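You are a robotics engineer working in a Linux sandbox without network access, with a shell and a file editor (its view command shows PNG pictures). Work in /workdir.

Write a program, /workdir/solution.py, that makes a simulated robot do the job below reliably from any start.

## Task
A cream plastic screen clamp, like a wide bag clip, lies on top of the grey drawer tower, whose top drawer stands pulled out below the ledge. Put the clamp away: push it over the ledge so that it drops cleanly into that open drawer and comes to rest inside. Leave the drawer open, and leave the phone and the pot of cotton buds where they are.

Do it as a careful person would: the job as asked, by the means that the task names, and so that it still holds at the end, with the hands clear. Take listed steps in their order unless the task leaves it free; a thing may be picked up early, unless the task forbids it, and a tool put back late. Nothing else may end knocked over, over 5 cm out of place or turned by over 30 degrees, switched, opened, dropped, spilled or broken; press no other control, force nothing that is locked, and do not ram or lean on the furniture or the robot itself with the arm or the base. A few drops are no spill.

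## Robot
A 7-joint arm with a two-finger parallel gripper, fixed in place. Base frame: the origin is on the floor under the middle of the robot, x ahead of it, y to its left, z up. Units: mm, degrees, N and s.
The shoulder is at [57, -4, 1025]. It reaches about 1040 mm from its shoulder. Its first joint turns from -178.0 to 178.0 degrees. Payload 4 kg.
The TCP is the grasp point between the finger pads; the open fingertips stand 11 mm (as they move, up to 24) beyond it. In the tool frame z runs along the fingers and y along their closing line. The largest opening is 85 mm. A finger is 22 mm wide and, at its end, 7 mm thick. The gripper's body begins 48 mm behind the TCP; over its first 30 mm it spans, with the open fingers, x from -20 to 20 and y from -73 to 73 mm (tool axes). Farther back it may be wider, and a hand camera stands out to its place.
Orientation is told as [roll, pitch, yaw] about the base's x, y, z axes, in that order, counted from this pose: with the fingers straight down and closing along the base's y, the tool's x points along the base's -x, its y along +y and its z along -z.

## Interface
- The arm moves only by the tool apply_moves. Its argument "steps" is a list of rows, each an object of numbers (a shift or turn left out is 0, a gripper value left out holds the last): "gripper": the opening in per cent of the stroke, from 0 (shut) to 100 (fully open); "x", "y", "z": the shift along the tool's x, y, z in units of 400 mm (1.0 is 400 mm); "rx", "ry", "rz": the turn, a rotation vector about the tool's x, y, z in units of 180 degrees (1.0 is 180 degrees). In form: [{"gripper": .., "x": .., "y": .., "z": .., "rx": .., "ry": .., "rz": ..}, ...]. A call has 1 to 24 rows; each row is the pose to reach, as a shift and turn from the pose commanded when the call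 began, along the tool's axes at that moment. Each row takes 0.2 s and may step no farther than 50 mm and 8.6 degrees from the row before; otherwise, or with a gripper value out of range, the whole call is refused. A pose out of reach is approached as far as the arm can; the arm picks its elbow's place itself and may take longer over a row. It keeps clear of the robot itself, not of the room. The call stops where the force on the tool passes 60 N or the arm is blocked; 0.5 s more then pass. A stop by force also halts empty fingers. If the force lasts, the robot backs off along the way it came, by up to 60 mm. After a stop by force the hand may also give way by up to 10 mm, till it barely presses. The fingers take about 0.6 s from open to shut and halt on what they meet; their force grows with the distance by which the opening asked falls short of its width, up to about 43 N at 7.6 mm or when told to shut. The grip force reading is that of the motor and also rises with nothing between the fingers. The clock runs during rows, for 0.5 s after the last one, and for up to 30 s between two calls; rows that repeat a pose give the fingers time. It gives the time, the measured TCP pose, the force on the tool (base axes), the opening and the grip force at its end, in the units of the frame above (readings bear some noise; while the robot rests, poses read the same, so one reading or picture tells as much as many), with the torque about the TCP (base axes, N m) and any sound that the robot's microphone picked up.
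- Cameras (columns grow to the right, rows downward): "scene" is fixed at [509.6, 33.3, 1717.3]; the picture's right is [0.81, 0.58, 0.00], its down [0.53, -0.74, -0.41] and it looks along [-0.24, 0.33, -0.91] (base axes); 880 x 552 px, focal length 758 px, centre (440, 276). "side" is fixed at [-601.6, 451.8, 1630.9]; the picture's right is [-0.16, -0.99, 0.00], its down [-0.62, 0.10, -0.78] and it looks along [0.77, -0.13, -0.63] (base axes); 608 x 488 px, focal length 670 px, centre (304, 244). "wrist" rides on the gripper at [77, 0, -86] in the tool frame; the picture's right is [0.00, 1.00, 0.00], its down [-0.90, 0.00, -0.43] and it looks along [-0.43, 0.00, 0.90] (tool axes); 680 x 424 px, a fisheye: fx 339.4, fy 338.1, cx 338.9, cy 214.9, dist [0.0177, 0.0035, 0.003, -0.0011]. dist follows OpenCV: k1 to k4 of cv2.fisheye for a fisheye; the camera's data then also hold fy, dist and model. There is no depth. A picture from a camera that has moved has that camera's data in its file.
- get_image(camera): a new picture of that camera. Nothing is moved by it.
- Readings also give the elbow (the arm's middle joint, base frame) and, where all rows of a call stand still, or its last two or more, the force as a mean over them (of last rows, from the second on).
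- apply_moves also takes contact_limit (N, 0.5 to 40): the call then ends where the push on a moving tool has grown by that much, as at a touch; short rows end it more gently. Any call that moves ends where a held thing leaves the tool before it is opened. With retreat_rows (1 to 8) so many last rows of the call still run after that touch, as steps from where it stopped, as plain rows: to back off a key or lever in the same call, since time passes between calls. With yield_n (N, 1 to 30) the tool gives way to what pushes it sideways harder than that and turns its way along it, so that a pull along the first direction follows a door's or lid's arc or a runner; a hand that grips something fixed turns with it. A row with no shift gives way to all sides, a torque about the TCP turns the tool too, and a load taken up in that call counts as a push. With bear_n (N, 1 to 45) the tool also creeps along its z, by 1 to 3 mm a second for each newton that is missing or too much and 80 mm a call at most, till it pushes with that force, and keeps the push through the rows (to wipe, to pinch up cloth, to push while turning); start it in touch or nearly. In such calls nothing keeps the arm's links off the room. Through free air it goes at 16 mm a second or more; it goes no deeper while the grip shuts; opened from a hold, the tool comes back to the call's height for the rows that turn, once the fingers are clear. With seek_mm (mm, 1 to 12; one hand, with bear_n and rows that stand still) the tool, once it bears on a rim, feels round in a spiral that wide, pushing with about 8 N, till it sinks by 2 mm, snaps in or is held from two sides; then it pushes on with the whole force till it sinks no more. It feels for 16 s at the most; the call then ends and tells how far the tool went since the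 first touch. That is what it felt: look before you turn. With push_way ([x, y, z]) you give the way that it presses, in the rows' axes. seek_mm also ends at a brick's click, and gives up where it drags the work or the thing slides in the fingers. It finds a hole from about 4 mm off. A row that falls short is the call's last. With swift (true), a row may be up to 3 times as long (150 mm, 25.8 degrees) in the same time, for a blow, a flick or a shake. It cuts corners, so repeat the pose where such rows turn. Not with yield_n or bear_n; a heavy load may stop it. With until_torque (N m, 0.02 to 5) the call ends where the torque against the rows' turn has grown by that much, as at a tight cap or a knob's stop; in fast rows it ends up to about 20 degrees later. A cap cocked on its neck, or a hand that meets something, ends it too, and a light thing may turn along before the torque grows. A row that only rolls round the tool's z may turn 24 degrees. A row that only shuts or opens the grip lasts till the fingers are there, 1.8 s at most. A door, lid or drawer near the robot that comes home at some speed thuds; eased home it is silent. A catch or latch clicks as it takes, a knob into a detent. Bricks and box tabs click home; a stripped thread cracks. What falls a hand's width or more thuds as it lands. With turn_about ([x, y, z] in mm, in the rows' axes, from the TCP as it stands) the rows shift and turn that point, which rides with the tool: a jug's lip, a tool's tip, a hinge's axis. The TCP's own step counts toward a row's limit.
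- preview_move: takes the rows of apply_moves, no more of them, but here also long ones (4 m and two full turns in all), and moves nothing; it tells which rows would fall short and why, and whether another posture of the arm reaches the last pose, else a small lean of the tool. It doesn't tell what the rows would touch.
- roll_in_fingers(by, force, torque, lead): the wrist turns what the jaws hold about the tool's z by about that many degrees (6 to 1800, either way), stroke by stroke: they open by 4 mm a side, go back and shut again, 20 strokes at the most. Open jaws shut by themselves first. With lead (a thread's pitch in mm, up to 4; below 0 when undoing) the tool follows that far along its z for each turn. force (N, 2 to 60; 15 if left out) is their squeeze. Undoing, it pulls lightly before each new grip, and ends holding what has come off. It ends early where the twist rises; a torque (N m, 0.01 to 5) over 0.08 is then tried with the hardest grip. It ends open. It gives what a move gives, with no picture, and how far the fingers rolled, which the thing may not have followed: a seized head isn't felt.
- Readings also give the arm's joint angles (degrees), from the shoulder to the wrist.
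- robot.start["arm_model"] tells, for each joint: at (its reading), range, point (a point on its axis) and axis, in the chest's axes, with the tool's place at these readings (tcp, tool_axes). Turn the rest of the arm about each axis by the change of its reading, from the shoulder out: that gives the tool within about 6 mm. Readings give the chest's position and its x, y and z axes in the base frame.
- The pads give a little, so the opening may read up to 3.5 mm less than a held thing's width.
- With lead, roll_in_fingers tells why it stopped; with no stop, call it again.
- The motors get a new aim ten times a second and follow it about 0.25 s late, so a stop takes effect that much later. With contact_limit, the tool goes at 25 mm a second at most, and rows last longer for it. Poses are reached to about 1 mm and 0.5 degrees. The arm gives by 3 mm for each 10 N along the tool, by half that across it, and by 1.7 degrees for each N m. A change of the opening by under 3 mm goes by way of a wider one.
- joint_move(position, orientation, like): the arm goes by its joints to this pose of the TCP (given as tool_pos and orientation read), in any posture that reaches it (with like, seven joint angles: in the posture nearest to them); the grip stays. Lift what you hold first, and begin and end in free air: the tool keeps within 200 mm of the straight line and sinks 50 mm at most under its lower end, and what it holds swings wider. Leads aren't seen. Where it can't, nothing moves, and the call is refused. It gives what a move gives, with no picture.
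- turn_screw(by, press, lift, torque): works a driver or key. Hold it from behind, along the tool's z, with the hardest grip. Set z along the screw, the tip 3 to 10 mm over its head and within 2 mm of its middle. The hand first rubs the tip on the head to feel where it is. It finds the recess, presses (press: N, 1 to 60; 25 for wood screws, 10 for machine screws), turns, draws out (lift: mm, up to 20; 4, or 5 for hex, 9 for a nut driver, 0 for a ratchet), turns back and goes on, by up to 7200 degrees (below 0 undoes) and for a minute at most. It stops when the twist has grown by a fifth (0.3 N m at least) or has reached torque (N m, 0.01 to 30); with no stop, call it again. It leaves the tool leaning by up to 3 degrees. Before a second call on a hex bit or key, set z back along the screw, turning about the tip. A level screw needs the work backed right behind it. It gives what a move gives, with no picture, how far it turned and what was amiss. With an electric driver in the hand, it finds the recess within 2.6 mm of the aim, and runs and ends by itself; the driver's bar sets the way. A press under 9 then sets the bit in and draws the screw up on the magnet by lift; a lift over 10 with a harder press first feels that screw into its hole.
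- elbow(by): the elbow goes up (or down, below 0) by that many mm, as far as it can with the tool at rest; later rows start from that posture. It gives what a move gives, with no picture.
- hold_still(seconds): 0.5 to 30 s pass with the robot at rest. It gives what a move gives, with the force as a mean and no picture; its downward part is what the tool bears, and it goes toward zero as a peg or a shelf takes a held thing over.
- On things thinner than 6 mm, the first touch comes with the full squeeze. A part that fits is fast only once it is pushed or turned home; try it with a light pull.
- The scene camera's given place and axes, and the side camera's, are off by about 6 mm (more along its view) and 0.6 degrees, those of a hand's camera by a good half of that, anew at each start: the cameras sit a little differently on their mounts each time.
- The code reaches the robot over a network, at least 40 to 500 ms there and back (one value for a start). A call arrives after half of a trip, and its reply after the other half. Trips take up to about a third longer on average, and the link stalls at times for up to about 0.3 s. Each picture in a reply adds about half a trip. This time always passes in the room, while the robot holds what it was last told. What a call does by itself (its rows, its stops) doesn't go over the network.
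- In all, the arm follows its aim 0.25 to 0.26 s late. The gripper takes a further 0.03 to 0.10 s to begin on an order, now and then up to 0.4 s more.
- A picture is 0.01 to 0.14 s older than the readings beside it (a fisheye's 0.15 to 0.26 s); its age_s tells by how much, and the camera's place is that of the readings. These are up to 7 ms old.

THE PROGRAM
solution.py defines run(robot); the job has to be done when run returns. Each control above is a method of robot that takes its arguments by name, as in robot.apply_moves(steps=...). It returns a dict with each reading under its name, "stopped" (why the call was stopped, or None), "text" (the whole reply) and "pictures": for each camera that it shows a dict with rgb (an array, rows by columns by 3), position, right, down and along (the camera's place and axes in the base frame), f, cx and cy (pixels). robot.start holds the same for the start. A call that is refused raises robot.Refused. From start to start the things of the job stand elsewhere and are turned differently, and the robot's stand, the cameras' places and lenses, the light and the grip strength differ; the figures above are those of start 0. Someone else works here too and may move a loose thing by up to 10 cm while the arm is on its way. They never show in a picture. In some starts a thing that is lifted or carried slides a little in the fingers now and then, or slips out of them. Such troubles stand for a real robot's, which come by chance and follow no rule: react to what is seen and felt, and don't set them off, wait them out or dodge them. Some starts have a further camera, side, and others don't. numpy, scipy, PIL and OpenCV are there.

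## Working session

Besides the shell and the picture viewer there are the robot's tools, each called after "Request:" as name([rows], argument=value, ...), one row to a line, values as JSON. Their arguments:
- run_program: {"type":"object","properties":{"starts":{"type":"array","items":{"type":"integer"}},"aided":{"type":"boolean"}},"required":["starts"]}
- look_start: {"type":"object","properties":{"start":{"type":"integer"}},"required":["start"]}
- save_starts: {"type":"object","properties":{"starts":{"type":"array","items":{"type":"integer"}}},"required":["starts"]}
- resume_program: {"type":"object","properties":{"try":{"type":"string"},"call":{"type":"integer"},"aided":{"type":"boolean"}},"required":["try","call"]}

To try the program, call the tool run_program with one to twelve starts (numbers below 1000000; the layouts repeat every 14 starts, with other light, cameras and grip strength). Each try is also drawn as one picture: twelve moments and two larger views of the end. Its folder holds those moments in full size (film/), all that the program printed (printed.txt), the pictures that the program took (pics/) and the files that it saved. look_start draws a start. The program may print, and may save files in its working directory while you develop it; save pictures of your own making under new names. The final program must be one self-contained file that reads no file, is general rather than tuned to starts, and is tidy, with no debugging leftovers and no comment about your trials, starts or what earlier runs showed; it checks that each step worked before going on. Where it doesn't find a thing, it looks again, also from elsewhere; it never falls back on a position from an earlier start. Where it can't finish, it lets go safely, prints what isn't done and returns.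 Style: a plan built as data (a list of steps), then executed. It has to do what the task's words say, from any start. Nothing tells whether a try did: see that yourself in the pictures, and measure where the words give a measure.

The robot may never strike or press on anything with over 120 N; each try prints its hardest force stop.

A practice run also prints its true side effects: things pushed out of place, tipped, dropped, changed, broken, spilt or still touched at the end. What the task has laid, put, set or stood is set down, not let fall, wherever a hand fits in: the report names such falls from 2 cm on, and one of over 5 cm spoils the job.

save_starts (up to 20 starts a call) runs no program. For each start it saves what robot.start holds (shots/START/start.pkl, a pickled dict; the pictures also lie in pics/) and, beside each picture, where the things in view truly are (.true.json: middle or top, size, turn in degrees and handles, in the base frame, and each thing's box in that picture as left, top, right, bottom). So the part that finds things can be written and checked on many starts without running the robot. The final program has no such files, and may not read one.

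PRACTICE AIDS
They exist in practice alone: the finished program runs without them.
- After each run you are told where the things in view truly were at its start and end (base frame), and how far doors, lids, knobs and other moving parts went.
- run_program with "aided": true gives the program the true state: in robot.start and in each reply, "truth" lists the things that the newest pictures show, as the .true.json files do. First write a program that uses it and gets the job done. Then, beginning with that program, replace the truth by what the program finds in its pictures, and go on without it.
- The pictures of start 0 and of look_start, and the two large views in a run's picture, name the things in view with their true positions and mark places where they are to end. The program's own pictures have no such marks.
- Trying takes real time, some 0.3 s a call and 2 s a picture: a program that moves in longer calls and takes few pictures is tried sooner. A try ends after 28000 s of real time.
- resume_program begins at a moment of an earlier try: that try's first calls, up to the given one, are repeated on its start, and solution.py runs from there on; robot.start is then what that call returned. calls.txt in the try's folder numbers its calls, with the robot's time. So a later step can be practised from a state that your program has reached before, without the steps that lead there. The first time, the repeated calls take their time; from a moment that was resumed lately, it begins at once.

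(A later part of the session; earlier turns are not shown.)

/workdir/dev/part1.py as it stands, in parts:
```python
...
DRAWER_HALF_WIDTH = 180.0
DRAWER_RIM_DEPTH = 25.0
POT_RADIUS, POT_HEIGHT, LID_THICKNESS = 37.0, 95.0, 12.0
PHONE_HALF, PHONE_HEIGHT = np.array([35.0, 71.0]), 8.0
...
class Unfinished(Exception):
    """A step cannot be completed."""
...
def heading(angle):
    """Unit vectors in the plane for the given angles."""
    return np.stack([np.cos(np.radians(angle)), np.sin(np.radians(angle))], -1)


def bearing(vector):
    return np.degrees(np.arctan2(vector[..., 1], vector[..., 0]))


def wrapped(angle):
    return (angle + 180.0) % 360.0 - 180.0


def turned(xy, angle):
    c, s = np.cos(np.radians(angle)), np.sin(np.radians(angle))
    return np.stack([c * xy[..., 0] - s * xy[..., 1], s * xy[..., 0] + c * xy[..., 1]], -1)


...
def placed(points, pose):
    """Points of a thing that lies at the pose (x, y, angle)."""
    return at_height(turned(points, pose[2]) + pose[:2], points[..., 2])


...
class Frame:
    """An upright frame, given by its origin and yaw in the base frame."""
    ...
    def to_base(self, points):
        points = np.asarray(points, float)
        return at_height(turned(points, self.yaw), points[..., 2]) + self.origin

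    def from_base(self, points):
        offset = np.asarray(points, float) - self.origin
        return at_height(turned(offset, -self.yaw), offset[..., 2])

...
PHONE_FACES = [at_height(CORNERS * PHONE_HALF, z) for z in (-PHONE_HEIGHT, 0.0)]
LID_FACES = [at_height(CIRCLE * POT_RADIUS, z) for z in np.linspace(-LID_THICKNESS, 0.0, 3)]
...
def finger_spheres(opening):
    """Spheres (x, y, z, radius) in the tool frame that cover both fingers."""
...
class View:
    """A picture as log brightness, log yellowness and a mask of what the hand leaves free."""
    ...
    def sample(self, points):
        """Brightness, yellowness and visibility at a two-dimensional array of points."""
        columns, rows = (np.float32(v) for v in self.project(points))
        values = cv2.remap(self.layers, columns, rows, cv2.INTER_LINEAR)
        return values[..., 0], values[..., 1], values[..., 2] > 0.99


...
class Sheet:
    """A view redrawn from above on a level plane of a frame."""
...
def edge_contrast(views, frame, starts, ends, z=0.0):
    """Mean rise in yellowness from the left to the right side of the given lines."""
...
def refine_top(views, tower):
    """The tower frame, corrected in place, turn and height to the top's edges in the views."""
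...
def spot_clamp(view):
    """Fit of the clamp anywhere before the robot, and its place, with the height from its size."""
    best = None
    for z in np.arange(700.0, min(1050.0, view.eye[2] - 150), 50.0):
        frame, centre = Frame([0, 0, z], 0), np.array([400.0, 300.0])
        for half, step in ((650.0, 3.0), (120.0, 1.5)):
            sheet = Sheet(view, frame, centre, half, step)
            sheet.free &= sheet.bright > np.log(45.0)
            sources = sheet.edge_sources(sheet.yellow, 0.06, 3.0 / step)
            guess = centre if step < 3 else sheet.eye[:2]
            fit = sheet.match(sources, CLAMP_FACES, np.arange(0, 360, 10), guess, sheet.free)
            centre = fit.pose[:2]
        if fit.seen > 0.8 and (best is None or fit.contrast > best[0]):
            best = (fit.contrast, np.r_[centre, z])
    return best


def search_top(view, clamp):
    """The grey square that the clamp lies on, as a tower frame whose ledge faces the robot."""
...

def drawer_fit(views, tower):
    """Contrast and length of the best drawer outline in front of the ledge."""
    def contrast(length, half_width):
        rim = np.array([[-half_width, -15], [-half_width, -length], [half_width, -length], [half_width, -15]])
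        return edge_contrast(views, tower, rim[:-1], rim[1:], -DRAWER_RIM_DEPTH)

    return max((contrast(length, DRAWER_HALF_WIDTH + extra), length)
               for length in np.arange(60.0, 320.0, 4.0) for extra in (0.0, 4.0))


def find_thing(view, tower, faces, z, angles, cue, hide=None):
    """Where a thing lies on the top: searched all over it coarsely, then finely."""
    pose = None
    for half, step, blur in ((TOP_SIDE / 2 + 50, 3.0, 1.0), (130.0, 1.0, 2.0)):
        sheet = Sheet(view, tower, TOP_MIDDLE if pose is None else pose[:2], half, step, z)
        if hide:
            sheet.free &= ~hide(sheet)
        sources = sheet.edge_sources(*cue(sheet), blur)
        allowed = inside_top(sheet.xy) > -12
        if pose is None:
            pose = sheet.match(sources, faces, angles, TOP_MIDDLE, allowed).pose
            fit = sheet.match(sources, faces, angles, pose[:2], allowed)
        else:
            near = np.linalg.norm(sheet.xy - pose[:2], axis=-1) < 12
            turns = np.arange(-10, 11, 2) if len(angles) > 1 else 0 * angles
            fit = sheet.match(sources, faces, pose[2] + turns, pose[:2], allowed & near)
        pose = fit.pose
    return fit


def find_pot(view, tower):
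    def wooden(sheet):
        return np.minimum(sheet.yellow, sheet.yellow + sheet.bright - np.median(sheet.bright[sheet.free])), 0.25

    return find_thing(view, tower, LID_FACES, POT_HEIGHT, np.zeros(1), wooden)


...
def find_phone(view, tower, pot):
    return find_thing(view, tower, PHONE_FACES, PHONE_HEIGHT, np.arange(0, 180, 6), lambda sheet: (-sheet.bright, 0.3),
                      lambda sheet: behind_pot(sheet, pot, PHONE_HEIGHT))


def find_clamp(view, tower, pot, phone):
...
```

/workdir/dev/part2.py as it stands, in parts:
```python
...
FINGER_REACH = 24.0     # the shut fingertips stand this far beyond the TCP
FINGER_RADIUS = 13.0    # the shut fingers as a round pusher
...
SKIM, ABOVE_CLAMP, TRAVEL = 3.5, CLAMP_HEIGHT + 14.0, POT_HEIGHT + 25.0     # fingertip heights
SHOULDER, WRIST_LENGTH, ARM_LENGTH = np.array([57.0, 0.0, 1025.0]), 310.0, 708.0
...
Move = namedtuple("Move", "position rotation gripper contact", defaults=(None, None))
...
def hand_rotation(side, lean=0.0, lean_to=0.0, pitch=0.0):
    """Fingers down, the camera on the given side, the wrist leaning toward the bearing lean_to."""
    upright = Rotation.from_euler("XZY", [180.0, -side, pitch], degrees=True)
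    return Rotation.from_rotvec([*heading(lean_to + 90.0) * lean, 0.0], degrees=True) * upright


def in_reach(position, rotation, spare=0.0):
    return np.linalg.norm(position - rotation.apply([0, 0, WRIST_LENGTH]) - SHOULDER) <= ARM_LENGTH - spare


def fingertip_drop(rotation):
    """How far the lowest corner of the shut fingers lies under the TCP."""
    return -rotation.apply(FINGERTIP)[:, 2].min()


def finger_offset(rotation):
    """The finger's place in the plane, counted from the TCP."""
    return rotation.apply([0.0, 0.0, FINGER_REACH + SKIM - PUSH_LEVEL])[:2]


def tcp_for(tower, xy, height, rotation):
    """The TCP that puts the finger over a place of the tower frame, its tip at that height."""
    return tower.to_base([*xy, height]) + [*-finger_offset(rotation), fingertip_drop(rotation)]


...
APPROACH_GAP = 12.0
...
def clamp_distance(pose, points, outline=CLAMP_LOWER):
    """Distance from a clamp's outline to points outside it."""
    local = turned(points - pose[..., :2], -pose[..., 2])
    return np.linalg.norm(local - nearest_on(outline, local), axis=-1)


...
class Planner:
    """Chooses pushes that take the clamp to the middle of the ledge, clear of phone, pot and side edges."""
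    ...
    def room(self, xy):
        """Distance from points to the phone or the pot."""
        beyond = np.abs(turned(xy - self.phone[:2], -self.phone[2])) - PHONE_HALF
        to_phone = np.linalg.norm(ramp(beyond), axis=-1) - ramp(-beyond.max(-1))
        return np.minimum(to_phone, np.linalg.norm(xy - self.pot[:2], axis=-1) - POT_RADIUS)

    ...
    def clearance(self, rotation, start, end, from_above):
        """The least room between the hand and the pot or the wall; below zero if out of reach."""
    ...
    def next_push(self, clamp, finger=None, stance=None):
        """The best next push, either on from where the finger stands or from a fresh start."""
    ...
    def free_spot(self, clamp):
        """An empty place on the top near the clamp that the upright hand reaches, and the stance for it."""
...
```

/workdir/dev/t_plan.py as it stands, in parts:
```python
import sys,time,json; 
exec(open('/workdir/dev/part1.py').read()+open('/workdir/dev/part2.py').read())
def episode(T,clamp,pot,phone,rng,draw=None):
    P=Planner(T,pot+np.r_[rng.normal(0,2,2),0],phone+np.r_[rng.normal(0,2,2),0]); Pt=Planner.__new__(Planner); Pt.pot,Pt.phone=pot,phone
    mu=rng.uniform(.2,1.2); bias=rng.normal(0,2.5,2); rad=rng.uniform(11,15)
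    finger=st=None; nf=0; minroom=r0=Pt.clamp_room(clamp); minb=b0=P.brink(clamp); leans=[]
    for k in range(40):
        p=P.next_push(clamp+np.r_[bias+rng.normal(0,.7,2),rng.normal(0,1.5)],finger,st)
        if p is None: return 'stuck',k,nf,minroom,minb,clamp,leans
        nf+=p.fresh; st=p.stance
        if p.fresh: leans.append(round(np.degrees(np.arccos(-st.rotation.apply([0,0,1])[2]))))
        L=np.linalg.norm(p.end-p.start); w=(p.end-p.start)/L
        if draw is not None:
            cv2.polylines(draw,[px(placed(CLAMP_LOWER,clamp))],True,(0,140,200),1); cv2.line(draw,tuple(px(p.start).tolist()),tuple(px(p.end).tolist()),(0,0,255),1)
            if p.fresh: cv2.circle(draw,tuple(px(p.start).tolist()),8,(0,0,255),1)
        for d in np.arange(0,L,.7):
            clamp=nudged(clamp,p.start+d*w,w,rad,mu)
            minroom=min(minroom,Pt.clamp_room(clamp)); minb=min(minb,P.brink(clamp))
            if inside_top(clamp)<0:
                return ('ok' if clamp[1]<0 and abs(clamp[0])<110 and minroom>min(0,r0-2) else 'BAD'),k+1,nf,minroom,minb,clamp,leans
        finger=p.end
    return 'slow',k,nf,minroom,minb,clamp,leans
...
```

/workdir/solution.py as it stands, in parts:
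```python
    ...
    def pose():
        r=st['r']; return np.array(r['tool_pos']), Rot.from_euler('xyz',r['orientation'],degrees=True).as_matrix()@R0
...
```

View /tmp/a.png

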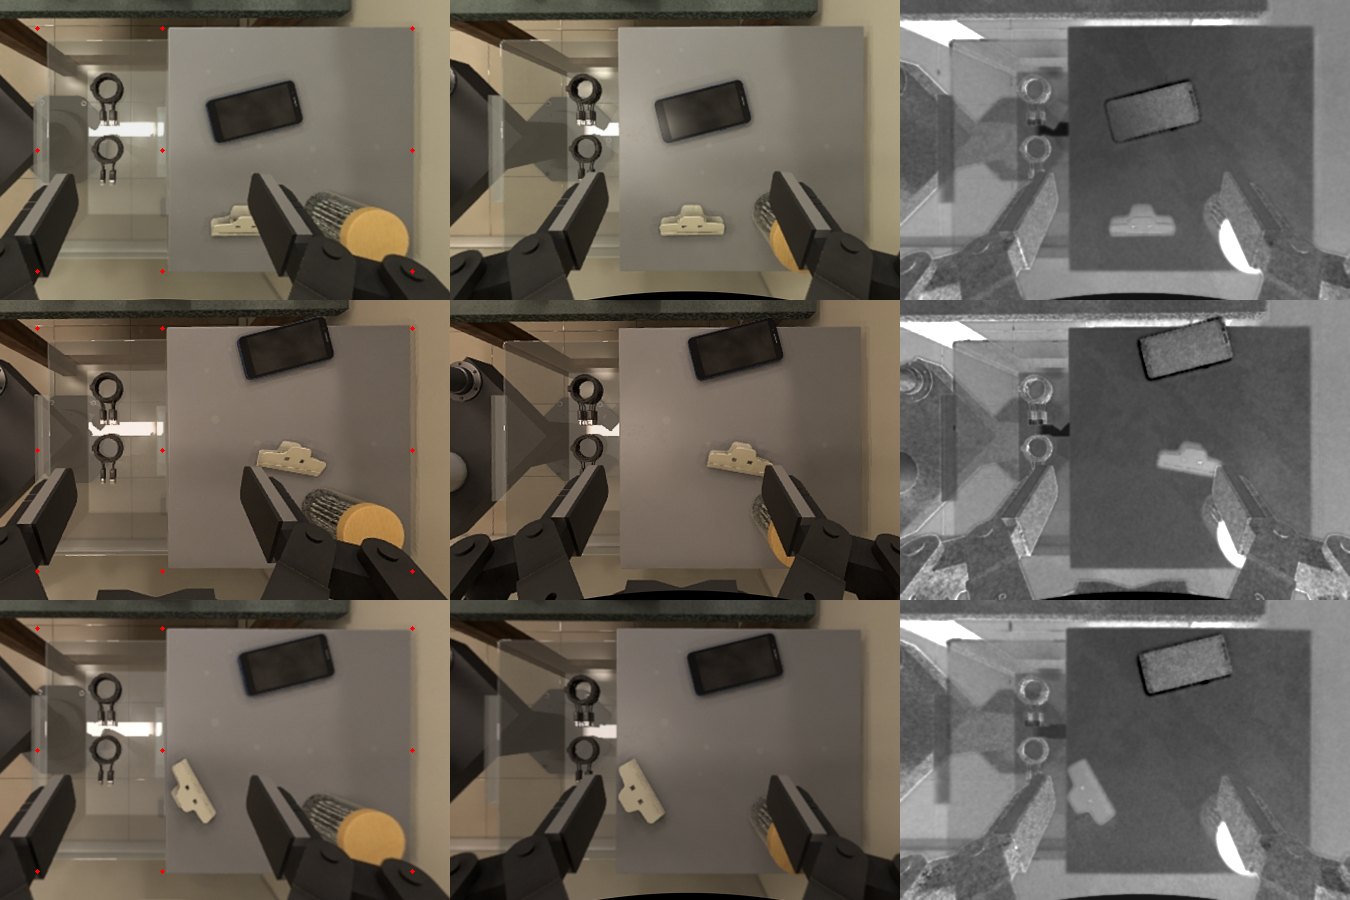

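```bash
cd /workdir; sed -i 's/np.arccos(-st.rotation.apply(\[0,0,1\])\[2\])/np.arccos(min(1,-st.rotation.apply([0,0,1])[2]))/' dev/t_plan.py; python3 dev/t_plan.py 0 0 14 | tail -10
```

```text
5 [161. 110. -89.] ok (8, 2) room 40 brink 34 [  47.   -1. -128.] [15, 0]
6 [119.  65. 212.] ok (4, 1) room 76 brink 44 [ 56.  -0. 204.] [0]
7 [143. 128. 222.] ok (7, 1) room 45 brink 52 [ 54.  -0. 232.] [8]
8 [ 64.  39. 210.] ok (3, 1) room 132 brink 69 [ 29.  -0. 207.] [0]
9 [127. 124.  42.] ok (7, 1) room 60 brink 68 [-10.  -0.  46.] [8]
10 [89. 91. 53.] ok (6, 1) room 79 brink 83 [ 5. -0. 42.] [8]
11 [115.  87. 206.] ok (5, 1) room 38 brink 64 [ 35.  -0. 214.] [15]
12 [103.  51.   5.] ok (3, 1) room 131 brink 44 [62. -0. 34.] [0]
13 [144.  91.  12.] ok (6, 1) room 68 brink 38 [69. -0. 44.] [0]
Counter({'ok': 14}) [5.57142857 1.14285714] 0.3s/step
```

View /tmp/a.png

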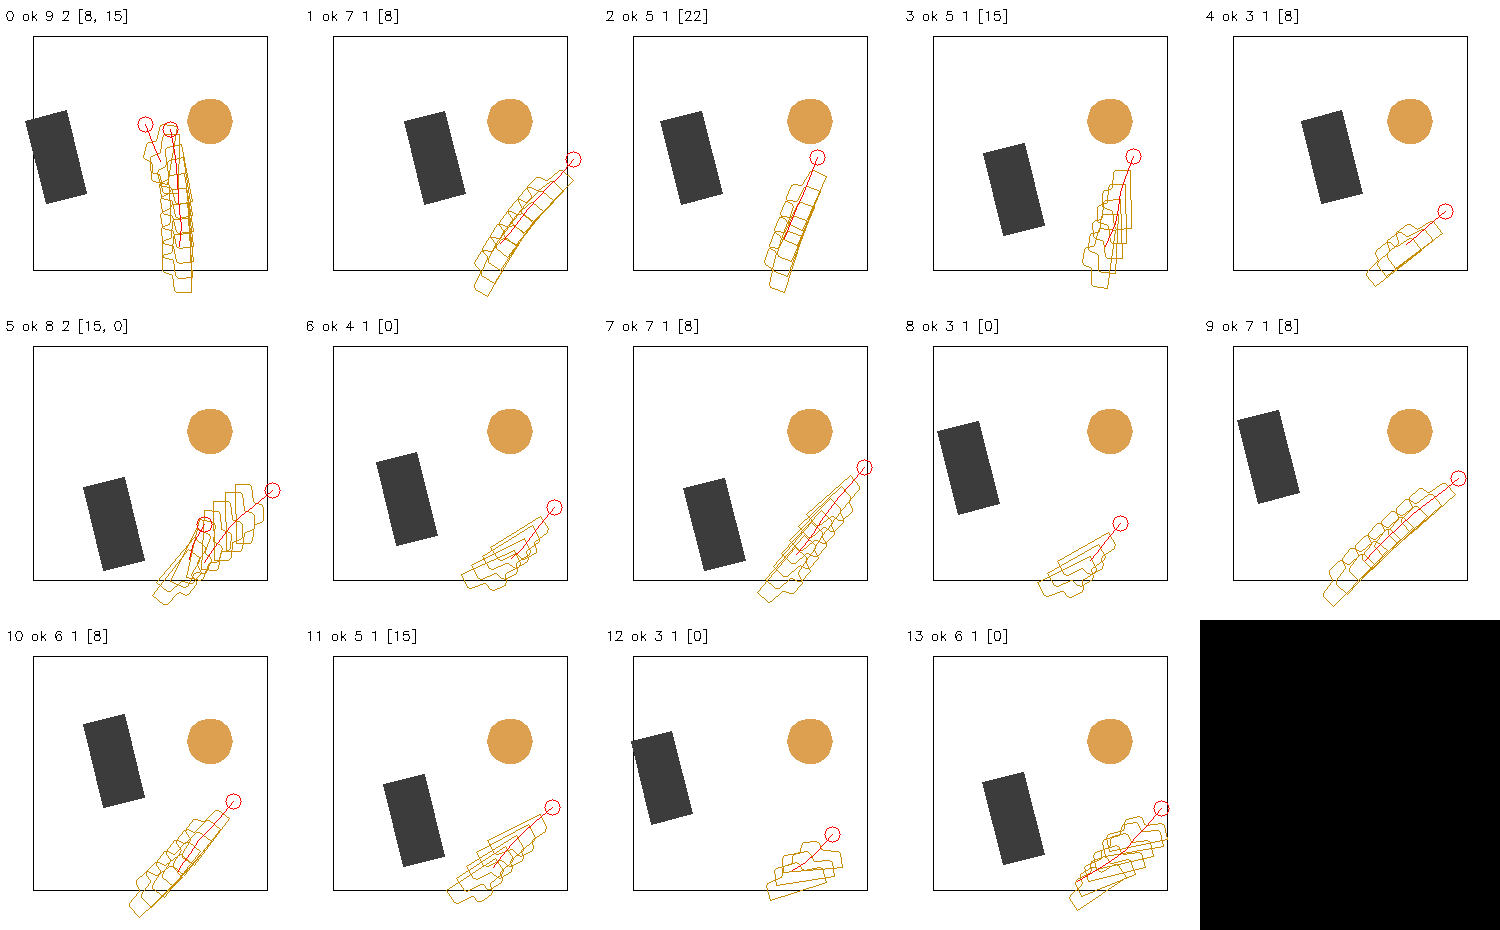

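```bash
cd /workdir; cat > dev/part3.py <<'EOF'


# ---------------------------------------------------------------------------- the arm

POINTING_DOWN = Rotation.from_euler("y", 180.0, degrees=True)
OPEN, SHUT = 100.0, 0.0


class Arm:
    """Moves the hand to poses of the base frame and takes pictures."""

    def __init__(self, robot):
        self.robot, self.thudded = robot, False
        self.note(robot.start)
        self.aim = (self.position, self.rotation)
        camera = robot.start["pictures"]["wrist"]
        self.eye = self.rotation.inv().apply(camera["position"] - self.position)
        gaze = self.rotation.inv().apply(camera["along"])
        self.pitch = np.degrees(np.arctan2(-gaze[0], gaze[2]))

    def note(self, reply):
        self.position = np.array(reply["tool_pos"], float)
        self.rotation = Rotation.from_euler("xyz", reply["orientation"], degrees=True) * POINTING_DOWN
        self.opening, self.stopped = reply["width"], reply["stopped"]
        self.thudded |= "thud" in reply["text"]

    def arrived(self, move):
        """Whether the hand got there; if not, later rows count from where it is."""
        there = (not self.stopped and np.linalg.norm(self.position - move.position) < 6
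                 and (self.rotation.inv() * move.rotation).magnitude() < np.radians(3))
        self.aim = (move.position, move.rotation) if there else (self.position, self.rotation)
        return there

    def swing(self, move):
        """Go by the joints, into a posture with the elbow up and the first joint facing the work."""
        like = [float(bearing(move.position - SHOULDER)), 25.0, 0.0, 65.0, -20.0, 95.0, 95.0]
        orientation = (move.rotation * POINTING_DOWN.inv()).as_euler("xyz", degrees=True)
        try:
            self.robot.joint_move(position=move.position.tolist(), orientation=orientation.tolist(), like=like)
        except self.robot.Refused:
            return False
        self.note(self.robot.hold_still(seconds=0.5))
        return self.arrived(move)

    def go(self, move):
        """Go in a straight line and come to rest; with a contact limit, slowly and only up to a touch."""
        position, rotation = self.aim
        shift = rotation.inv().apply(move.position - position)
        turn = (rotation.inv() * move.rotation).as_rotvec(degrees=True)
        stride = 4.0 if move.contact else 30.0
        count = int(np.clip(np.ceil(max(np.linalg.norm(shift) / stride, np.linalg.norm(turn) / 6.5)), 1, 22))
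        rows = []
        for share in np.minimum(np.arange(1, count + 3) / count, 1.0):
            row = dict(zip(("x", "y", "z", "rx", "ry", "rz"), (share * np.r_[shift / 400, turn / 180]).tolist()))
            rows.append(row if move.gripper is None else dict(row, gripper=move.gripper))
        limit = {"contact_limit": move.contact} if move.contact else {}
        self.note(self.robot.apply_moves(steps=rows, **limit))
        return self.arrived(move)

    def follow(self, moves):
        return all(self.go(move) for move in moves)

    def look(self, camera="wrist"):
        picture = self.robot.get_image(camera=camera)["pictures"][camera]
        if camera != "wrist":
            return View(picture)
        spheres = finger_spheres(self.opening)
        return View(picture, np.c_[self.position + self.rotation.apply(spheres[:, :3]), spheres[:, 3]])

    def viewpoint(self, target, distance, side):
        """The pose from which the hand's camera looks at a point, as steeply as the arm's reach allows."""
        for lean in np.arange(0.0, 50.0, 3.0):
            rotation = hand_rotation(side, lean, bearing(SHOULDER - target), self.pitch)
            eye = target - distance * rotation.apply([-np.sin(np.radians(self.pitch)), 0, np.cos(np.radians(self.pitch))])
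            position = eye - rotation.apply(self.eye)
            if in_reach(position, rotation, spare=35.0):
                return Move(position, rotation, OPEN)
        raise Unfinished("the tower is out of the arm's reach")


# ---------------------------------------------------------------------------- the job

CLEAR_CONTRAST = 0.58
VIEW_DISTANCE = 360.0
DRAWER_TARGETS = [(0.0, -150.0), (0.0, -50.0)]
TOP_TARGETS = [(0.0, 130.0), (0.0, 40.0), (0.0, 250.0), (90.0, 170.0), (-90.0, 170.0)]
MOST_PUSHES = 60


class Job:
    """What is known of the scene, and the steps of the job."""

    def __init__(self, robot):
        self.robot, self.arm = robot, Arm(robot)
        self.tower = self.clamp = self.pot = self.phone = None
        self.felt_height = 0.0      # of the top by touch, counted from its height in the pictures
        self.stance = None          # while the hand works over the top with its fingers shut
        self.drawer_length, self.drawer_views = None, []

    # Moving about

    def require(self, done, trouble):
        if not done:
            raise Unfinished(f"{trouble} ({self.arm.stopped})" if self.arm.stopped else trouble)

    def over(self, xy, height, stance, contact=None):
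        return Move(tcp_for(self.tower, xy, height + self.felt_height, stance.rotation), stance.rotation, SHUT, contact)

    def finger(self):
        return self.tower.from_base(self.arm.position + [*finger_offset(self.arm.rotation), 0.0])[:2]

    def rise(self):
        """Lift the fingers straight up until they are higher than the pot."""
        if self.stance is not None:
            position, rotation = self.arm.aim
            height = self.over(self.finger(), TRAVEL, self.stance).position[2]
            if position[2] < height - 10:
                for _ in range(3):
                    if self.arm.go(Move(np.r_[position[:2], height], rotation)):
                        break
                    position = position + [*heading(bearing(SHOULDER - position)) * 10, 0]
                self.require(self.arm.position[2] > height - 15, "the hand could not rise from the top")

    def travel(self, move, side):
        """Go to a pose above everything on the top, turning the hand the way that its joints allow."""
        self.rise()
        moves, start_side = [move], self.stance.side if self.stance else self.tower.yaw + 180.0
        if abs(side - start_side) > 110:
            middle = self.tower.to_base([0.0, 60.0, TRAVEL + FINGER_REACH + 5])
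            moves.insert(0, Move(middle, hand_rotation((side + start_side) / 2)))
        self.require(self.arm.follow(moves) or self.arm.go(move), "the hand did not get to its place above the tower")

    def hover(self, xy, stance):
        self.travel(self.over(xy, TRAVEL, stance), stance.side)
        self.stance = stance

    def view_from(self, move):
        self.travel(move, self.tower.yaw + 180.0)
        self.stance = None
        return self.arm.look()

    def overview(self, target):
        return self.arm.viewpoint(self.tower.to_base([*target, 0.0]), VIEW_DISTANCE, self.tower.yaw + 180.0)

    # Keeping track of the things

    def shows(self, view, pose, faces, z):
        """Whether a thing at that pose would be in plain view."""
        points = np.vstack([placed(face, pose) for face in faces]) * [0.9, 0.9, 1] + [*0.1 * pose[:2], z]
        return view.sample(self.tower.to_base(points[None]))[2].mean() > 0.8

    def updated(self, known, fit, view, faces, z):
        """A thing's pose after a look: as seen, unknown if its place is empty, and else as before."""
        if fit.contrast > CLEAR_CONTRAST + 0.1 and fit.seen > (0.5 if known is None else 0.75):
            return fit.pose
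        if known is None or np.linalg.norm(fit.pose[:2] - known[:2]) < 25 or not self.shows(view, known, faces, z):
            return known
        return None

    def observe(self, view):
        """Update the things from a view; true if the clamp, the pot and the phone are all known."""
        if self.tower.from_base(view.eye)[2] > POT_HEIGHT + 80:
            self.pot = self.updated(self.pot, find_pot(view, self.tower), view, LID_FACES, POT_HEIGHT)
        self.phone = self.updated(self.phone, find_phone(view, self.tower, self.pot), view, PHONE_FACES, PHONE_HEIGHT)
        fit = find_clamp(view, self.tower, self.pot, self.phone)
        self.clamp = fit.pose if fit.contrast > CLEAR_CONTRAST and fit.seen > 0.4 else None
        return not (self.clamp is None or self.pot is None or self.phone is None)

    def survey(self):
        """Look over the top from one place after another until all three things are found."""
        return any(self.observe(self.view_from(self.overview(target))) for target in TOP_TARGETS)

    # The steps

    def clamp_sightings(self):
        """Places at which the clamp seems to be, seen by every camera and then from further lookouts."""
        cameras = sorted(self.robot.start["pictures"])
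        for lookout in (None, 70.0, 40.0, 10.0):
            if lookout is not None:
                side, eye = lookout + 90.0, SHOULDER + [*heading(lookout) * 330.0, 150.0]
                if not self.arm.swing(Move(eye, hand_rotation(side, 20.0, lookout + 180.0, self.arm.pitch))):
                    continue
            for camera in cameras:
                contrast, place = spot_clamp(self.arm.look(camera))
                if contrast > CLEAR_CONTRAST:
                    yield place

    def find_tower(self):
        for place in self.clamp_sightings():
            outward = bearing(place - SHOULDER)
            target = place - [*heading(outward) * 50.0 + heading(outward - 90.0) * 40.0, 0.0]
            move = self.arm.viewpoint(target, VIEW_DISTANCE + 20, outward + 90.0)
            if self.arm.swing(move):
                view = self.arm.look()
                self.tower, contrast = refine_top([view], search_top(view, place))
                if contrast > 0.35:
                    self.observe(view)
                    return
        self.tower = None
        raise Unfinished("the tower with the clamp on it was not found")

    def find_drawer(self):
        for target in DRAWER_TARGETS:
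            move = self.overview(target)
            self.drawer_views.append((move, self.view_from(move)))
        views = [view for _, view in self.drawer_views] + [self.view_from(self.overview(TOP_TARGETS[0]))]
        self.tower, contrast = refine_top(views, self.tower)
        self.require(contrast > 0.35, "the edges of the tower's top were not seen clearly")
        contrast, self.drawer_length = drawer_fit(views, self.tower)
        self.require(contrast > 0.15 and self.drawer_length > 110, "no open drawer was seen under the ledge")
        self.pot = self.phone = None
        if not [self.observe(view) for view in views][-1]:
            self.require(self.survey(), "the clamp, the phone and the pot were not all found on the top")

    def feel_top(self):
        """Touch the top lightly at an empty place, to learn its exact height."""
        for _ in range(4):
            spot, stance = Planner(self.tower, self.pot, self.phone).free_spot(self.clamp)
            self.hover(spot, stance)
            if not self.observe(self.arm.look()):
                self.require(self.survey(), "the clamp, the phone and the pot were not all found on the top")
            planner = Planner(self.tower, self.pot, self.phone)
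            if np.linalg.norm(spot - self.clamp[:2]) < 75 or planner.room(spot) < 25 \
                    or planner.clearance(stance.rotation, spot, spot, True) < 10:
                continue
            self.arm.follow([self.over(spot, ABOVE_CLAMP, stance), self.over(spot, -15.0, stance, contact=3.0)])
            height = self.tower.from_base(self.arm.position)[2] - fingertip_drop(self.arm.rotation)
            if self.arm.stopped and abs(height) < 12:
                self.felt_height = height
                return
        raise Unfinished("the top was not felt where it was seen")

    def come_down(self, push):
        """Lower the fingers behind the clamp; false if the scene has changed or they meet something."""
        before = np.r_[self.clamp[:2], self.pot[:2], self.phone[:2]]
        self.hover(push.start, push.stance)
        if not self.observe(self.arm.look()):
            return False
        gap = clamp_distance(self.clamp, push.start) - FINGER_RADIUS
        if gap < APPROACH_GAP / 2 or np.abs(before - np.r_[self.clamp[:2], self.pot[:2], self.phone[:2]]).max() > 12:
            return False
        return self.arm.follow([self.over(push.start, ABOVE_CLAMP, push.stance),
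                                self.over(push.start, SKIM, push.stance, contact=4.0)])

    def push_clamp(self):
        """Push in short strokes, looking after each one, until the clamp has left the top."""
        down = False
        for _ in range(MOST_PUSHES):
            if self.clamp is None or self.pot is None or self.phone is None:
                down = False
                self.require(self.survey(), "the clamp, the phone and the pot were not all found on the top")
            planner = Planner(self.tower, self.pot, self.phone)
            push = planner.next_push(self.clamp, self.finger() if down else None, self.stance)
            self.require(push, "there is no way to push the clamp on without touching the phone or the pot")
            if push.fresh:
                down = self.come_down(push)
                if down:
                    self.observe(self.arm.look())
                continue
            self.arm.thudded = False
            down = self.arm.go(self.over(push.end, SKIM, push.stance, contact=6.0))
            at_ledge = self.clamp[1] < 70
            self.observe(self.arm.look())
            if self.clamp is None and (self.arm.thudded or at_ledge):
                return
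        raise Unfinished("the clamp did not reach the ledge")

    def check_drawer(self):
        self.view_from(self.overview(TOP_TARGETS[0]))
        for move, before in reversed(self.drawer_views):
            self.view_from(move)

    def withdraw(self):
        """Leave the hand open and well above the tower."""
        if self.stance is not None:
            self.view_from(self.overview(DRAWER_TARGETS[-1]))


def run(robot):
    job = Job(robot)
    plan = [("find the tower", job.find_tower),
            ("find the open drawer and the things on the top", job.find_drawer),
            ("feel the height of the top", job.feel_top),
            ("push the clamp over the ledge", job.push_clamp),
            ("check that the clamp lies in the drawer", job.check_drawer)]
    for index, (_, step) in enumerate(plan):
        try:
            step()
        except (Unfinished, robot.Refused) as trouble:
            print(f"Stopped: {trouble}. Not done: " + "; ".join(name for name, _ in plan[index:]) + ".")
            break
    else:
        print("The clamp lies in the open drawer.")
    try:
        job.withdraw()
    except (Unfinished, robot.Refused) as trouble:
        print(f"The hand could not withdraw: {trouble}.")
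EOF
python3 - <<'EOF'
s=open('/workdir/dev/part1.py').read()
s=s.replace("""    best = None
    for z in np.arange(700.0""","""    best = (0.0, None)
    for z in np.arange(700.0""").replace("(best is None or fit.contrast > best[0])","fit.contrast > best[0]")
open('/workdir/dev/part1.py','w').write(s)
EOF
cat > dev/debug.py <<'EOF'


# ======== development wrapper
import pickle, traceback
_run=run; _L=[]; _S={}; _out=open('dbg.txt','w')
def _p(*a): print(*a,file=_out,flush=True)
def _f(v): return None if v is None else np.round(v,1).tolist()
def _wrap(obj,name,after):
    f=getattr(obj,name) if obj else globals()[name]
    def g(*a,**k):
        r=f(*a,**k); after(r,*a,**k); return r
    if obj: setattr(obj,name,g)
    else: globals()[name]=g
class _R:
    def __init__(s,r): s.r=r; s.start=r.start; s.Refused=r.Refused
    def __getattr__(s,n):
        def g(**k):
            r=getattr(s.r,n)(**k)
            if n=='get_image':
                _S['truth']=r.get('truth'); _L.append(dict(cam=k['camera'],pic=r['pictures'][k['camera']],truth=r.get('truth'),r=_S.get('r',s.start),step=_S.get('step'),tower=(lambda t:t and (t.origin,t.yaw))(_S['job'].tower)))
            else:
                _S['r']={a:b for a,b in r.items() if a not in('pictures','truth')}
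                ex=[l for l in r['text'].split('\n') if not l.startswith(('t:','tool_pos','orient','contact_f','ft_','width','grasp_','joint','elbow','chest'))]
                _p('   ',n,r['t'],r['tool_pos'],'F',r['contact_force'],'J',np.int32(r['joint angles']).tolist(),[e[:110] for e in ex] or '')
            return r
        return g
def _obs(r,job,view):
    t=[t for t in _S.get('truth') or [] if t['name']=='screen clamp']; e=None
    if t and job.clamp is not None:
        c=t[0]; p=np.array(c['centre'],float); p[:2]+=turned(np.array([0,-5.5]),c['yaw'])
        e=job.clamp-np.r_[job.tower.from_base(p)[:2],c['yaw']-job.tower.yaw]; e[2]=wrapped(e[2])
    _p('obs',len(_L)-1,'clamp',_f(job.clamp),'err',_f(e),'tilt',t and t[0]['tilt'],'pot',_f(job.pot),'phone',_f(job.phone),_S.pop('fits',''))
def _fit(r,*a,**k): _S['fits']=_S.get('fits','')+' %.2f/%.2f'%r[1:]
_wrap(Job,'observe',_obs); _wrap(None,'find_thing',_fit)
_wrap(Job,'__init__',lambda r,j,rb:_S.update(job=j))
_wrap(None,'spot_clamp',lambda r,v:_p('spot',r))
_wrap(None,'refine_top',lambda r,v,t:_p('top',_f(t.origin),_f(r[0].origin),_f(r[0].yaw),round(r[1],2)))
_wrap(None,'drawer_fit',lambda r,v,t:_p('drawer',r))
_wrap(Job,'feel_top',lambda r,j:_p('felt',_f(j.felt_height),_f(j.felt_height+j.tower.origin[2])))
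_wrap(Planner,'next_push',lambda r,*a:_p('push',r and (_f(r.start),_f(r.end),'side',_f(r.stance.side),'lean',_f(np.degrees(np.arccos(min(1,-r.stance.rotation.apply([0,0,1])[2])))),'fresh'*r.fresh,'final'*r.final)))
for _n in ('find_tower','find_drawer','feel_top','push_clamp','check_drawer'):
    def _mk(f,n):
        def g(j): _S['step']=n; _p('==',n); return f(j)
        return g
    setattr(Job,_n,_mk(getattr(Job,_n),_n))
def run(robot):
    try: _run(_R(robot))
    finally: pickle.dump(_L,open('log.pkl','wb'))
EOF
cat > dev/build.sh <<'EOF'
#!/bin/bash
cd /workdir; cat dev/part1.py dev/part2.py dev/part3.py > solution.py
[ "$1" = debug ] && cat dev/debug.py >> solution.py
python3 -m py_compile solution.py; rm -rf __pycache__
EOF
chmod +x dev/build.sh; dev/build.sh debug
```

```text
(no output)
```

Request:
run_program(starts=[2], aided=true)

```text
start 2: the program ran to its end; ended at 19 s after 10 calls; force stops 0; side effects: none; picture: runs/004_start2/film.png
truly, at the start (base frame, mm): screen clamp middle [537.0, 373.0, 887.0], turned 21.0 degrees; top drawer tower drawer inside top [385.0, 343.0, 665.0], turned -45.0 degrees
truly, at the end (base frame, mm): screen clamp middle [537.0, 373.0, 887.0], turned 21.0 degrees; clamp jaw middle [540.0, 367.0, 894.0], turned to -19.0 degrees (shut 0.0, open 20.0); cotton bud pot middle [636.0, 453.0, 927.0], turned -45.0 degrees; phone middle [454.0, 550.0, 884.0], turned -31.0 degrees; top drawer tower drawer middle [382.0, 339.0, 729.0], slid to 200.0 (shut 0.0, open 304.0)
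truly, parts that move: clamp jaw turns from 0 (shut) to 20 (open) degrees: -19 at the start, -19 to -19 on the way, -19 at the end; top drawer tower drawer slides from 0 (shut) to 304 (open) mm: 200 at the start, 200 to 200 on the way, 200 at the end
Stopped: no open drawer was seen under the ledge. Not done: find the open drawer and the things on the top; feel the height of the top; push the clamp over the ledge; check that the clamp lies in the drawer.
```

```bash
cd /workdir; cat runs/004_start2/dbg.txt; cat > dev/show.py <<'EOF'
import sys,pickle,numpy as np,cv2
L=pickle.load(open(f'/workdir/runs/{sys.argv[1]}/log.pkl','rb')); idx=[int(a) for a in sys.argv[2:]]
ims=[cv2.putText(cv2.resize(L[i]['pic']['rgb'],(510,318),interpolation=cv2.INTER_AREA),str(i),(20,20),0,.6,(255,255,0),2) for i in idx]
n=2 if len(ims)<=4 else 3
while len(ims)%n: ims.append(ims[0]*0)
cv2.imwrite('/tmp/a.png',np.vstack([np.hstack(ims[k:k+n]) for k in range(0,len(ims),n)])[...,::-1])
EOF
python3 dev/show.py 004_start2 1 2 3 4
```

```text
== find_tower
spot (np.float64(0.8821214541417342), array([533., 376., 850.]))
    joint_move 8.5 [478.6, 341.5, 1117.9] F [-0.9, 0.4, 0.2] J [25, 32, 2, 54, -27, 96, 103] 
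    hold_still 9.6 [478.4, 341.4, 1118.2] F [-0.2, -0.2, 0.2] J [25, 32, 2, 54, -27, 96, 103] ['mean force: [-0.21, -0.02, -0.05]']
top [392.0, 352.6, 865.0] [390.2, 351.5, 874.3] -45.2 0.59
obs 1 clamp [92.0, 118.0, 66.0] err [-1.2, 1.0, -0.2] tilt 0 pot [101.0, 248.0, 0.0] phone [-96.0, 187.0, 14.0]  0.92/1.00 0.89/1.00 0.83/1.00
== find_drawer
    apply_moves 14.4 [306.6, 222.5, 1123.6] F [-0.1, -0.3, 0.4] J [20, 7, 0, 90, -23, 93, 115] ['mean force: [-0.79, -0.63, -0.23]']
    apply_moves 16.3 [377.8, 293.8, 1123.5] F [0.4, -1.1, 0.1] J [24, 20, -1, 73, -23, 94, 108] ['mean force: [0.19, 0.16, 0.33]']
    apply_moves 18.4 [478.7, 392.3, 1119.7] F [0.4, -1.0, -0.5] J [28, 34, -1, 51, -26, 92, 106] ['mean force: [0.55, 0.4, -0.02]']
top [390.2, 351.5, 874.3] [390.7, 350.5, 874.6] -45.2 0.45
drawer (np.float32(0.2805536), np.float64(108.0))
```

View /tmp/a.png

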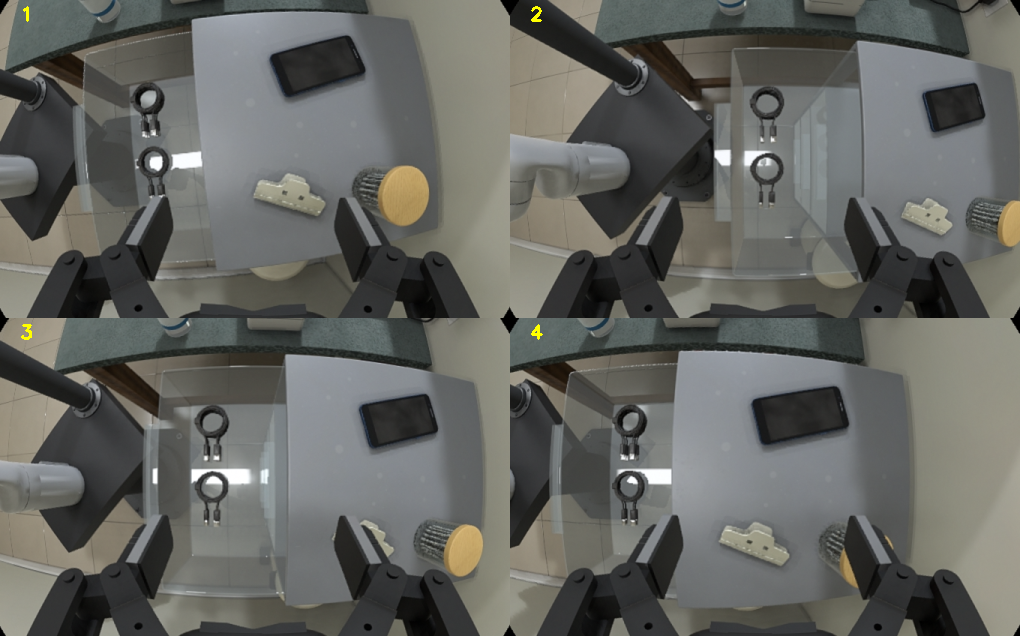

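```bash
cd /workdir; cat > dev/load.py <<'EOF'
import sys,pickle,glob
exec(''.join(open(f'/workdir/dev/part{i}.py').read() for i in (1,2,3)))
def mkview(l):
    r=l['r']
    if l['cam']!='wrist': return View(l['pic'])
    R=Rotation.from_euler('xyz',r['orientation'],degrees=True)*POINTING_DOWN; sp=finger_spheres(r['width'])
    return View(l['pic'],np.c_[np.array(r['tool_pos'])+R.apply(sp[:,:3]),sp[:,3]])
def load(name): return pickle.load(open(f'/workdir/runs/{name}/log.pkl','rb'))
EOF
python3 - <<'EOF'
exec(open('/workdir/dev/load.py').read())
L=load('004_start2'); V=[mkview(l) for l in L[2:5]]; T=Frame([390.7,350.5,874.6],-45.2)
def c(a,b,z): return edge_contrast(V,T,np.array([a],float),np.array([b],float),z)
for z in (-10,-20,-30,-40,-50):
    ys=np.arange(-300,-60,2.); f=np.array([c([-170,y],[170,y],z) for y in ys])
    xs=np.arange(150,210,1.); l=np.array([c([-x,-10],[-x,-190],z) for x in xs]); r=np.array([c([x,-190],[x,-10],z) for x in xs])
    print(z,'front',ys[f.argmax()],f.max().round(2),'left',xs[l.argmax()],l.max().round(2),'right',xs[r.argmax()],r.max().round(2))
ims=[]
for v in V:
    s=Sheet(v,T,np.array([0,-60.]),240,1.2,-25); y=np.clip((s.yellow-np.median(s.yellow))*600+128,0,255)*(0.4+0.6*s.free)
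    ims.append(y[::-1].astype('u1'))
cv2.imwrite('/tmp/a.png',np.hstack(ims))
EOF
```

```text
-10 front -146.0 0.14 left 180.0 0.85 right 185.0 0.44
-20 front -224.0 0.18 left 185.0 0.85 right 190.0 0.45
-30 front -228.0 0.16 left 190.0 0.85 right 195.0 0.45
-40 front -152.0 0.15 left 195.0 0.85 right 200.0 0.45
-50 front -184.0 0.16 left 199.0 0.85 right 205.0 0.45
```

View /tmp/a.png

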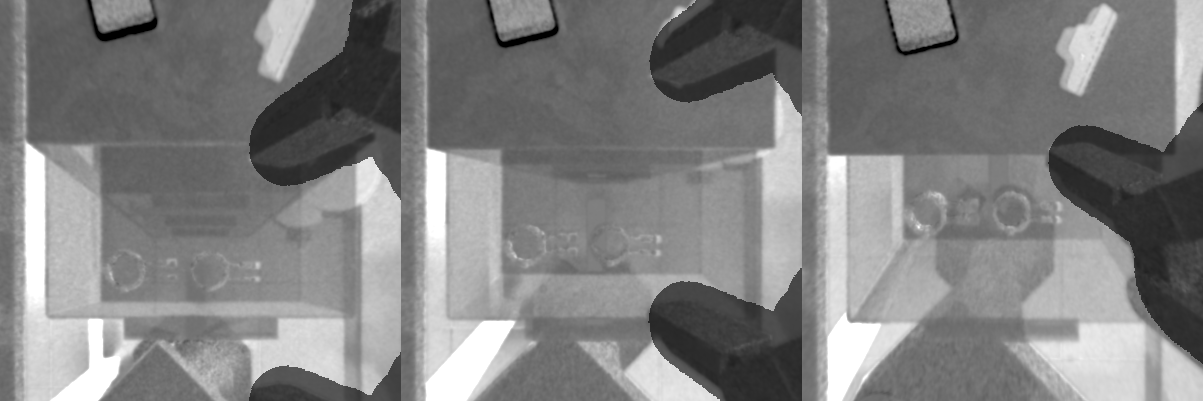

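```bash
cd /workdir; python3 - <<'EOF'
s=open('dev/part1.py').read()
i=s.index('def drawer_fit'); j=s.index('def find_thing')
s=s[:i]+'''def drawer_fit(views, tower):
    """Contrast of the drawer's side rims in front of the ledge, and how far they stand out."""
    def rims(length, half):
        sides = np.array([[[-half, -5], [-half, -length]], [[half, -length], [half, -5]]])
        corners = np.array([[[-half, -length], [50 - half, -length]], [[half - 50, -length], [half, -length]]])
        side, front = (edge_contrast(views, tower, lines[:, 0], lines[:, 1], -DRAWER_RIM_DEPTH) for lines in (sides, corners))
        return (side - 0.2) * length + 80 * front, side, length

    return max(rims(length, DRAWER_HALF_WIDTH + extra)
               for length in np.arange(40.0, 320.0, 4.0) for extra in (-3.0, 0.0, 3.0, 6.0))[1:]


'''+s[j:]
s=s.replace("DRAWER_RIM_DEPTH = 25.0","DRAWER_RIM_DEPTH = 10.0")
open('dev/part1.py','w').write(s)
EOF
dev/build.sh debug
```

```text
(no output)
```

Request:
run_program(starts=[2], aided=true)

```text
start 2: the program crashed; ended at 55 s after 30 calls; force stops 0; side effects: none; picture: runs/005_start2/film.png
truly, at the start (base frame, mm): screen clamp middle [537.0, 373.0, 887.0], turned 21.0 degrees; top drawer tower drawer inside top [385.0, 343.0, 665.0], turned -45.0 degrees
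truly, at the end (base frame, mm): screen clamp middle [487.0, 312.0, 887.0], turned 23.0 degrees; clamp jaw middle [489.0, 306.0, 894.0], turned to -19.0 degrees (shut 0.0, open 20.0); cotton bud pot middle [636.0, 453.0, 927.0], turned -45.0 degrees; top drawer tower drawer middle [382.0, 339.0, 729.0], slid to 200.0 (shut 0.0, open 304.0); phone middle [454.0, 550.0, 884.0], turned -31.0 degrees; coiled cable middle [315.0, 224.0, 686.0], turned -46.0 degrees; coiled cable middle [315.0, 224.0, 672.0], turned -46.0 degrees; coiled cable middle [214.0, 327.0, 700.0], turned -44.0 degrees; coiled cable middle [214.0, 327.0, 686.0], turned -44.0 degrees; coiled cable middle [214.0, 327.0, 672.0], turned -44.0 degrees; second drawer tower drawer middle [523.0, 481.0, 512.0], slid to 0.0 (shut 0.0, open 304.0)
truly, parts that move: clamp jaw turns from 0 (shut) to 20 (open) degrees: -19 at the start, -19 to -19 on the way, -19 at the end; top drawer tower drawer slides from 0 (shut) to 304 (open) mm: 200 at the start, 200 to 200 on the way, 200 at the end; bath lid turns from 0 (shut) to 100 (open) degrees: -0 at the start, -0 to -0 on the way, -0 at the end; second drawer tower drawer slides from 0 (shut) to 304 (open) mm: 0 at the start, 0 to 0 on the way, 0 at the end; power key slides from 0 (shut) to 1 (open) mm: -0 at the start, -0 to -0 on the way, -0 at the end
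Traceback (most recent call last):
  File "solution.py", line 930, in run
    try: _run(_R(robot))
         ~~~~^^^^^^^^^^^
  File "solution.py", line 874, in run
    step()
    ~~~~^^
  File "solution.py", line 926, in g
    def g(j): _S['step']=n; _p('==',n); return f(j)
                                               ~^^^
  File "solution.py", line 839, in push_clamp
    push = planner.next_push(self.clamp, self.finger() if down else None, self.stance)
  File "solution.py", line 894, in g
    r=f(*a,**k); after(r,*a,**k); return r
                 ~~~~~^^^^^^^^^^
  File "solution.py", line 923, in <lambda>
    _wrap(Planner,'next_push',lambda r,*a:_p('push',r and (_f(r.start),_f(r.end),'side',_f(r.stance.side),'lean',_f(np.degrees(np.arccos(min(1,-r.stance.rotation.apply([0,0,1])[2])))),'fresh'*r.fresh,'final'*r.final)))
                                                                                                                                                                                                        ~~~~~~~^~~~~~~~
TypeError: can't multiply sequence by non-int of type 'numpy.bool'
```

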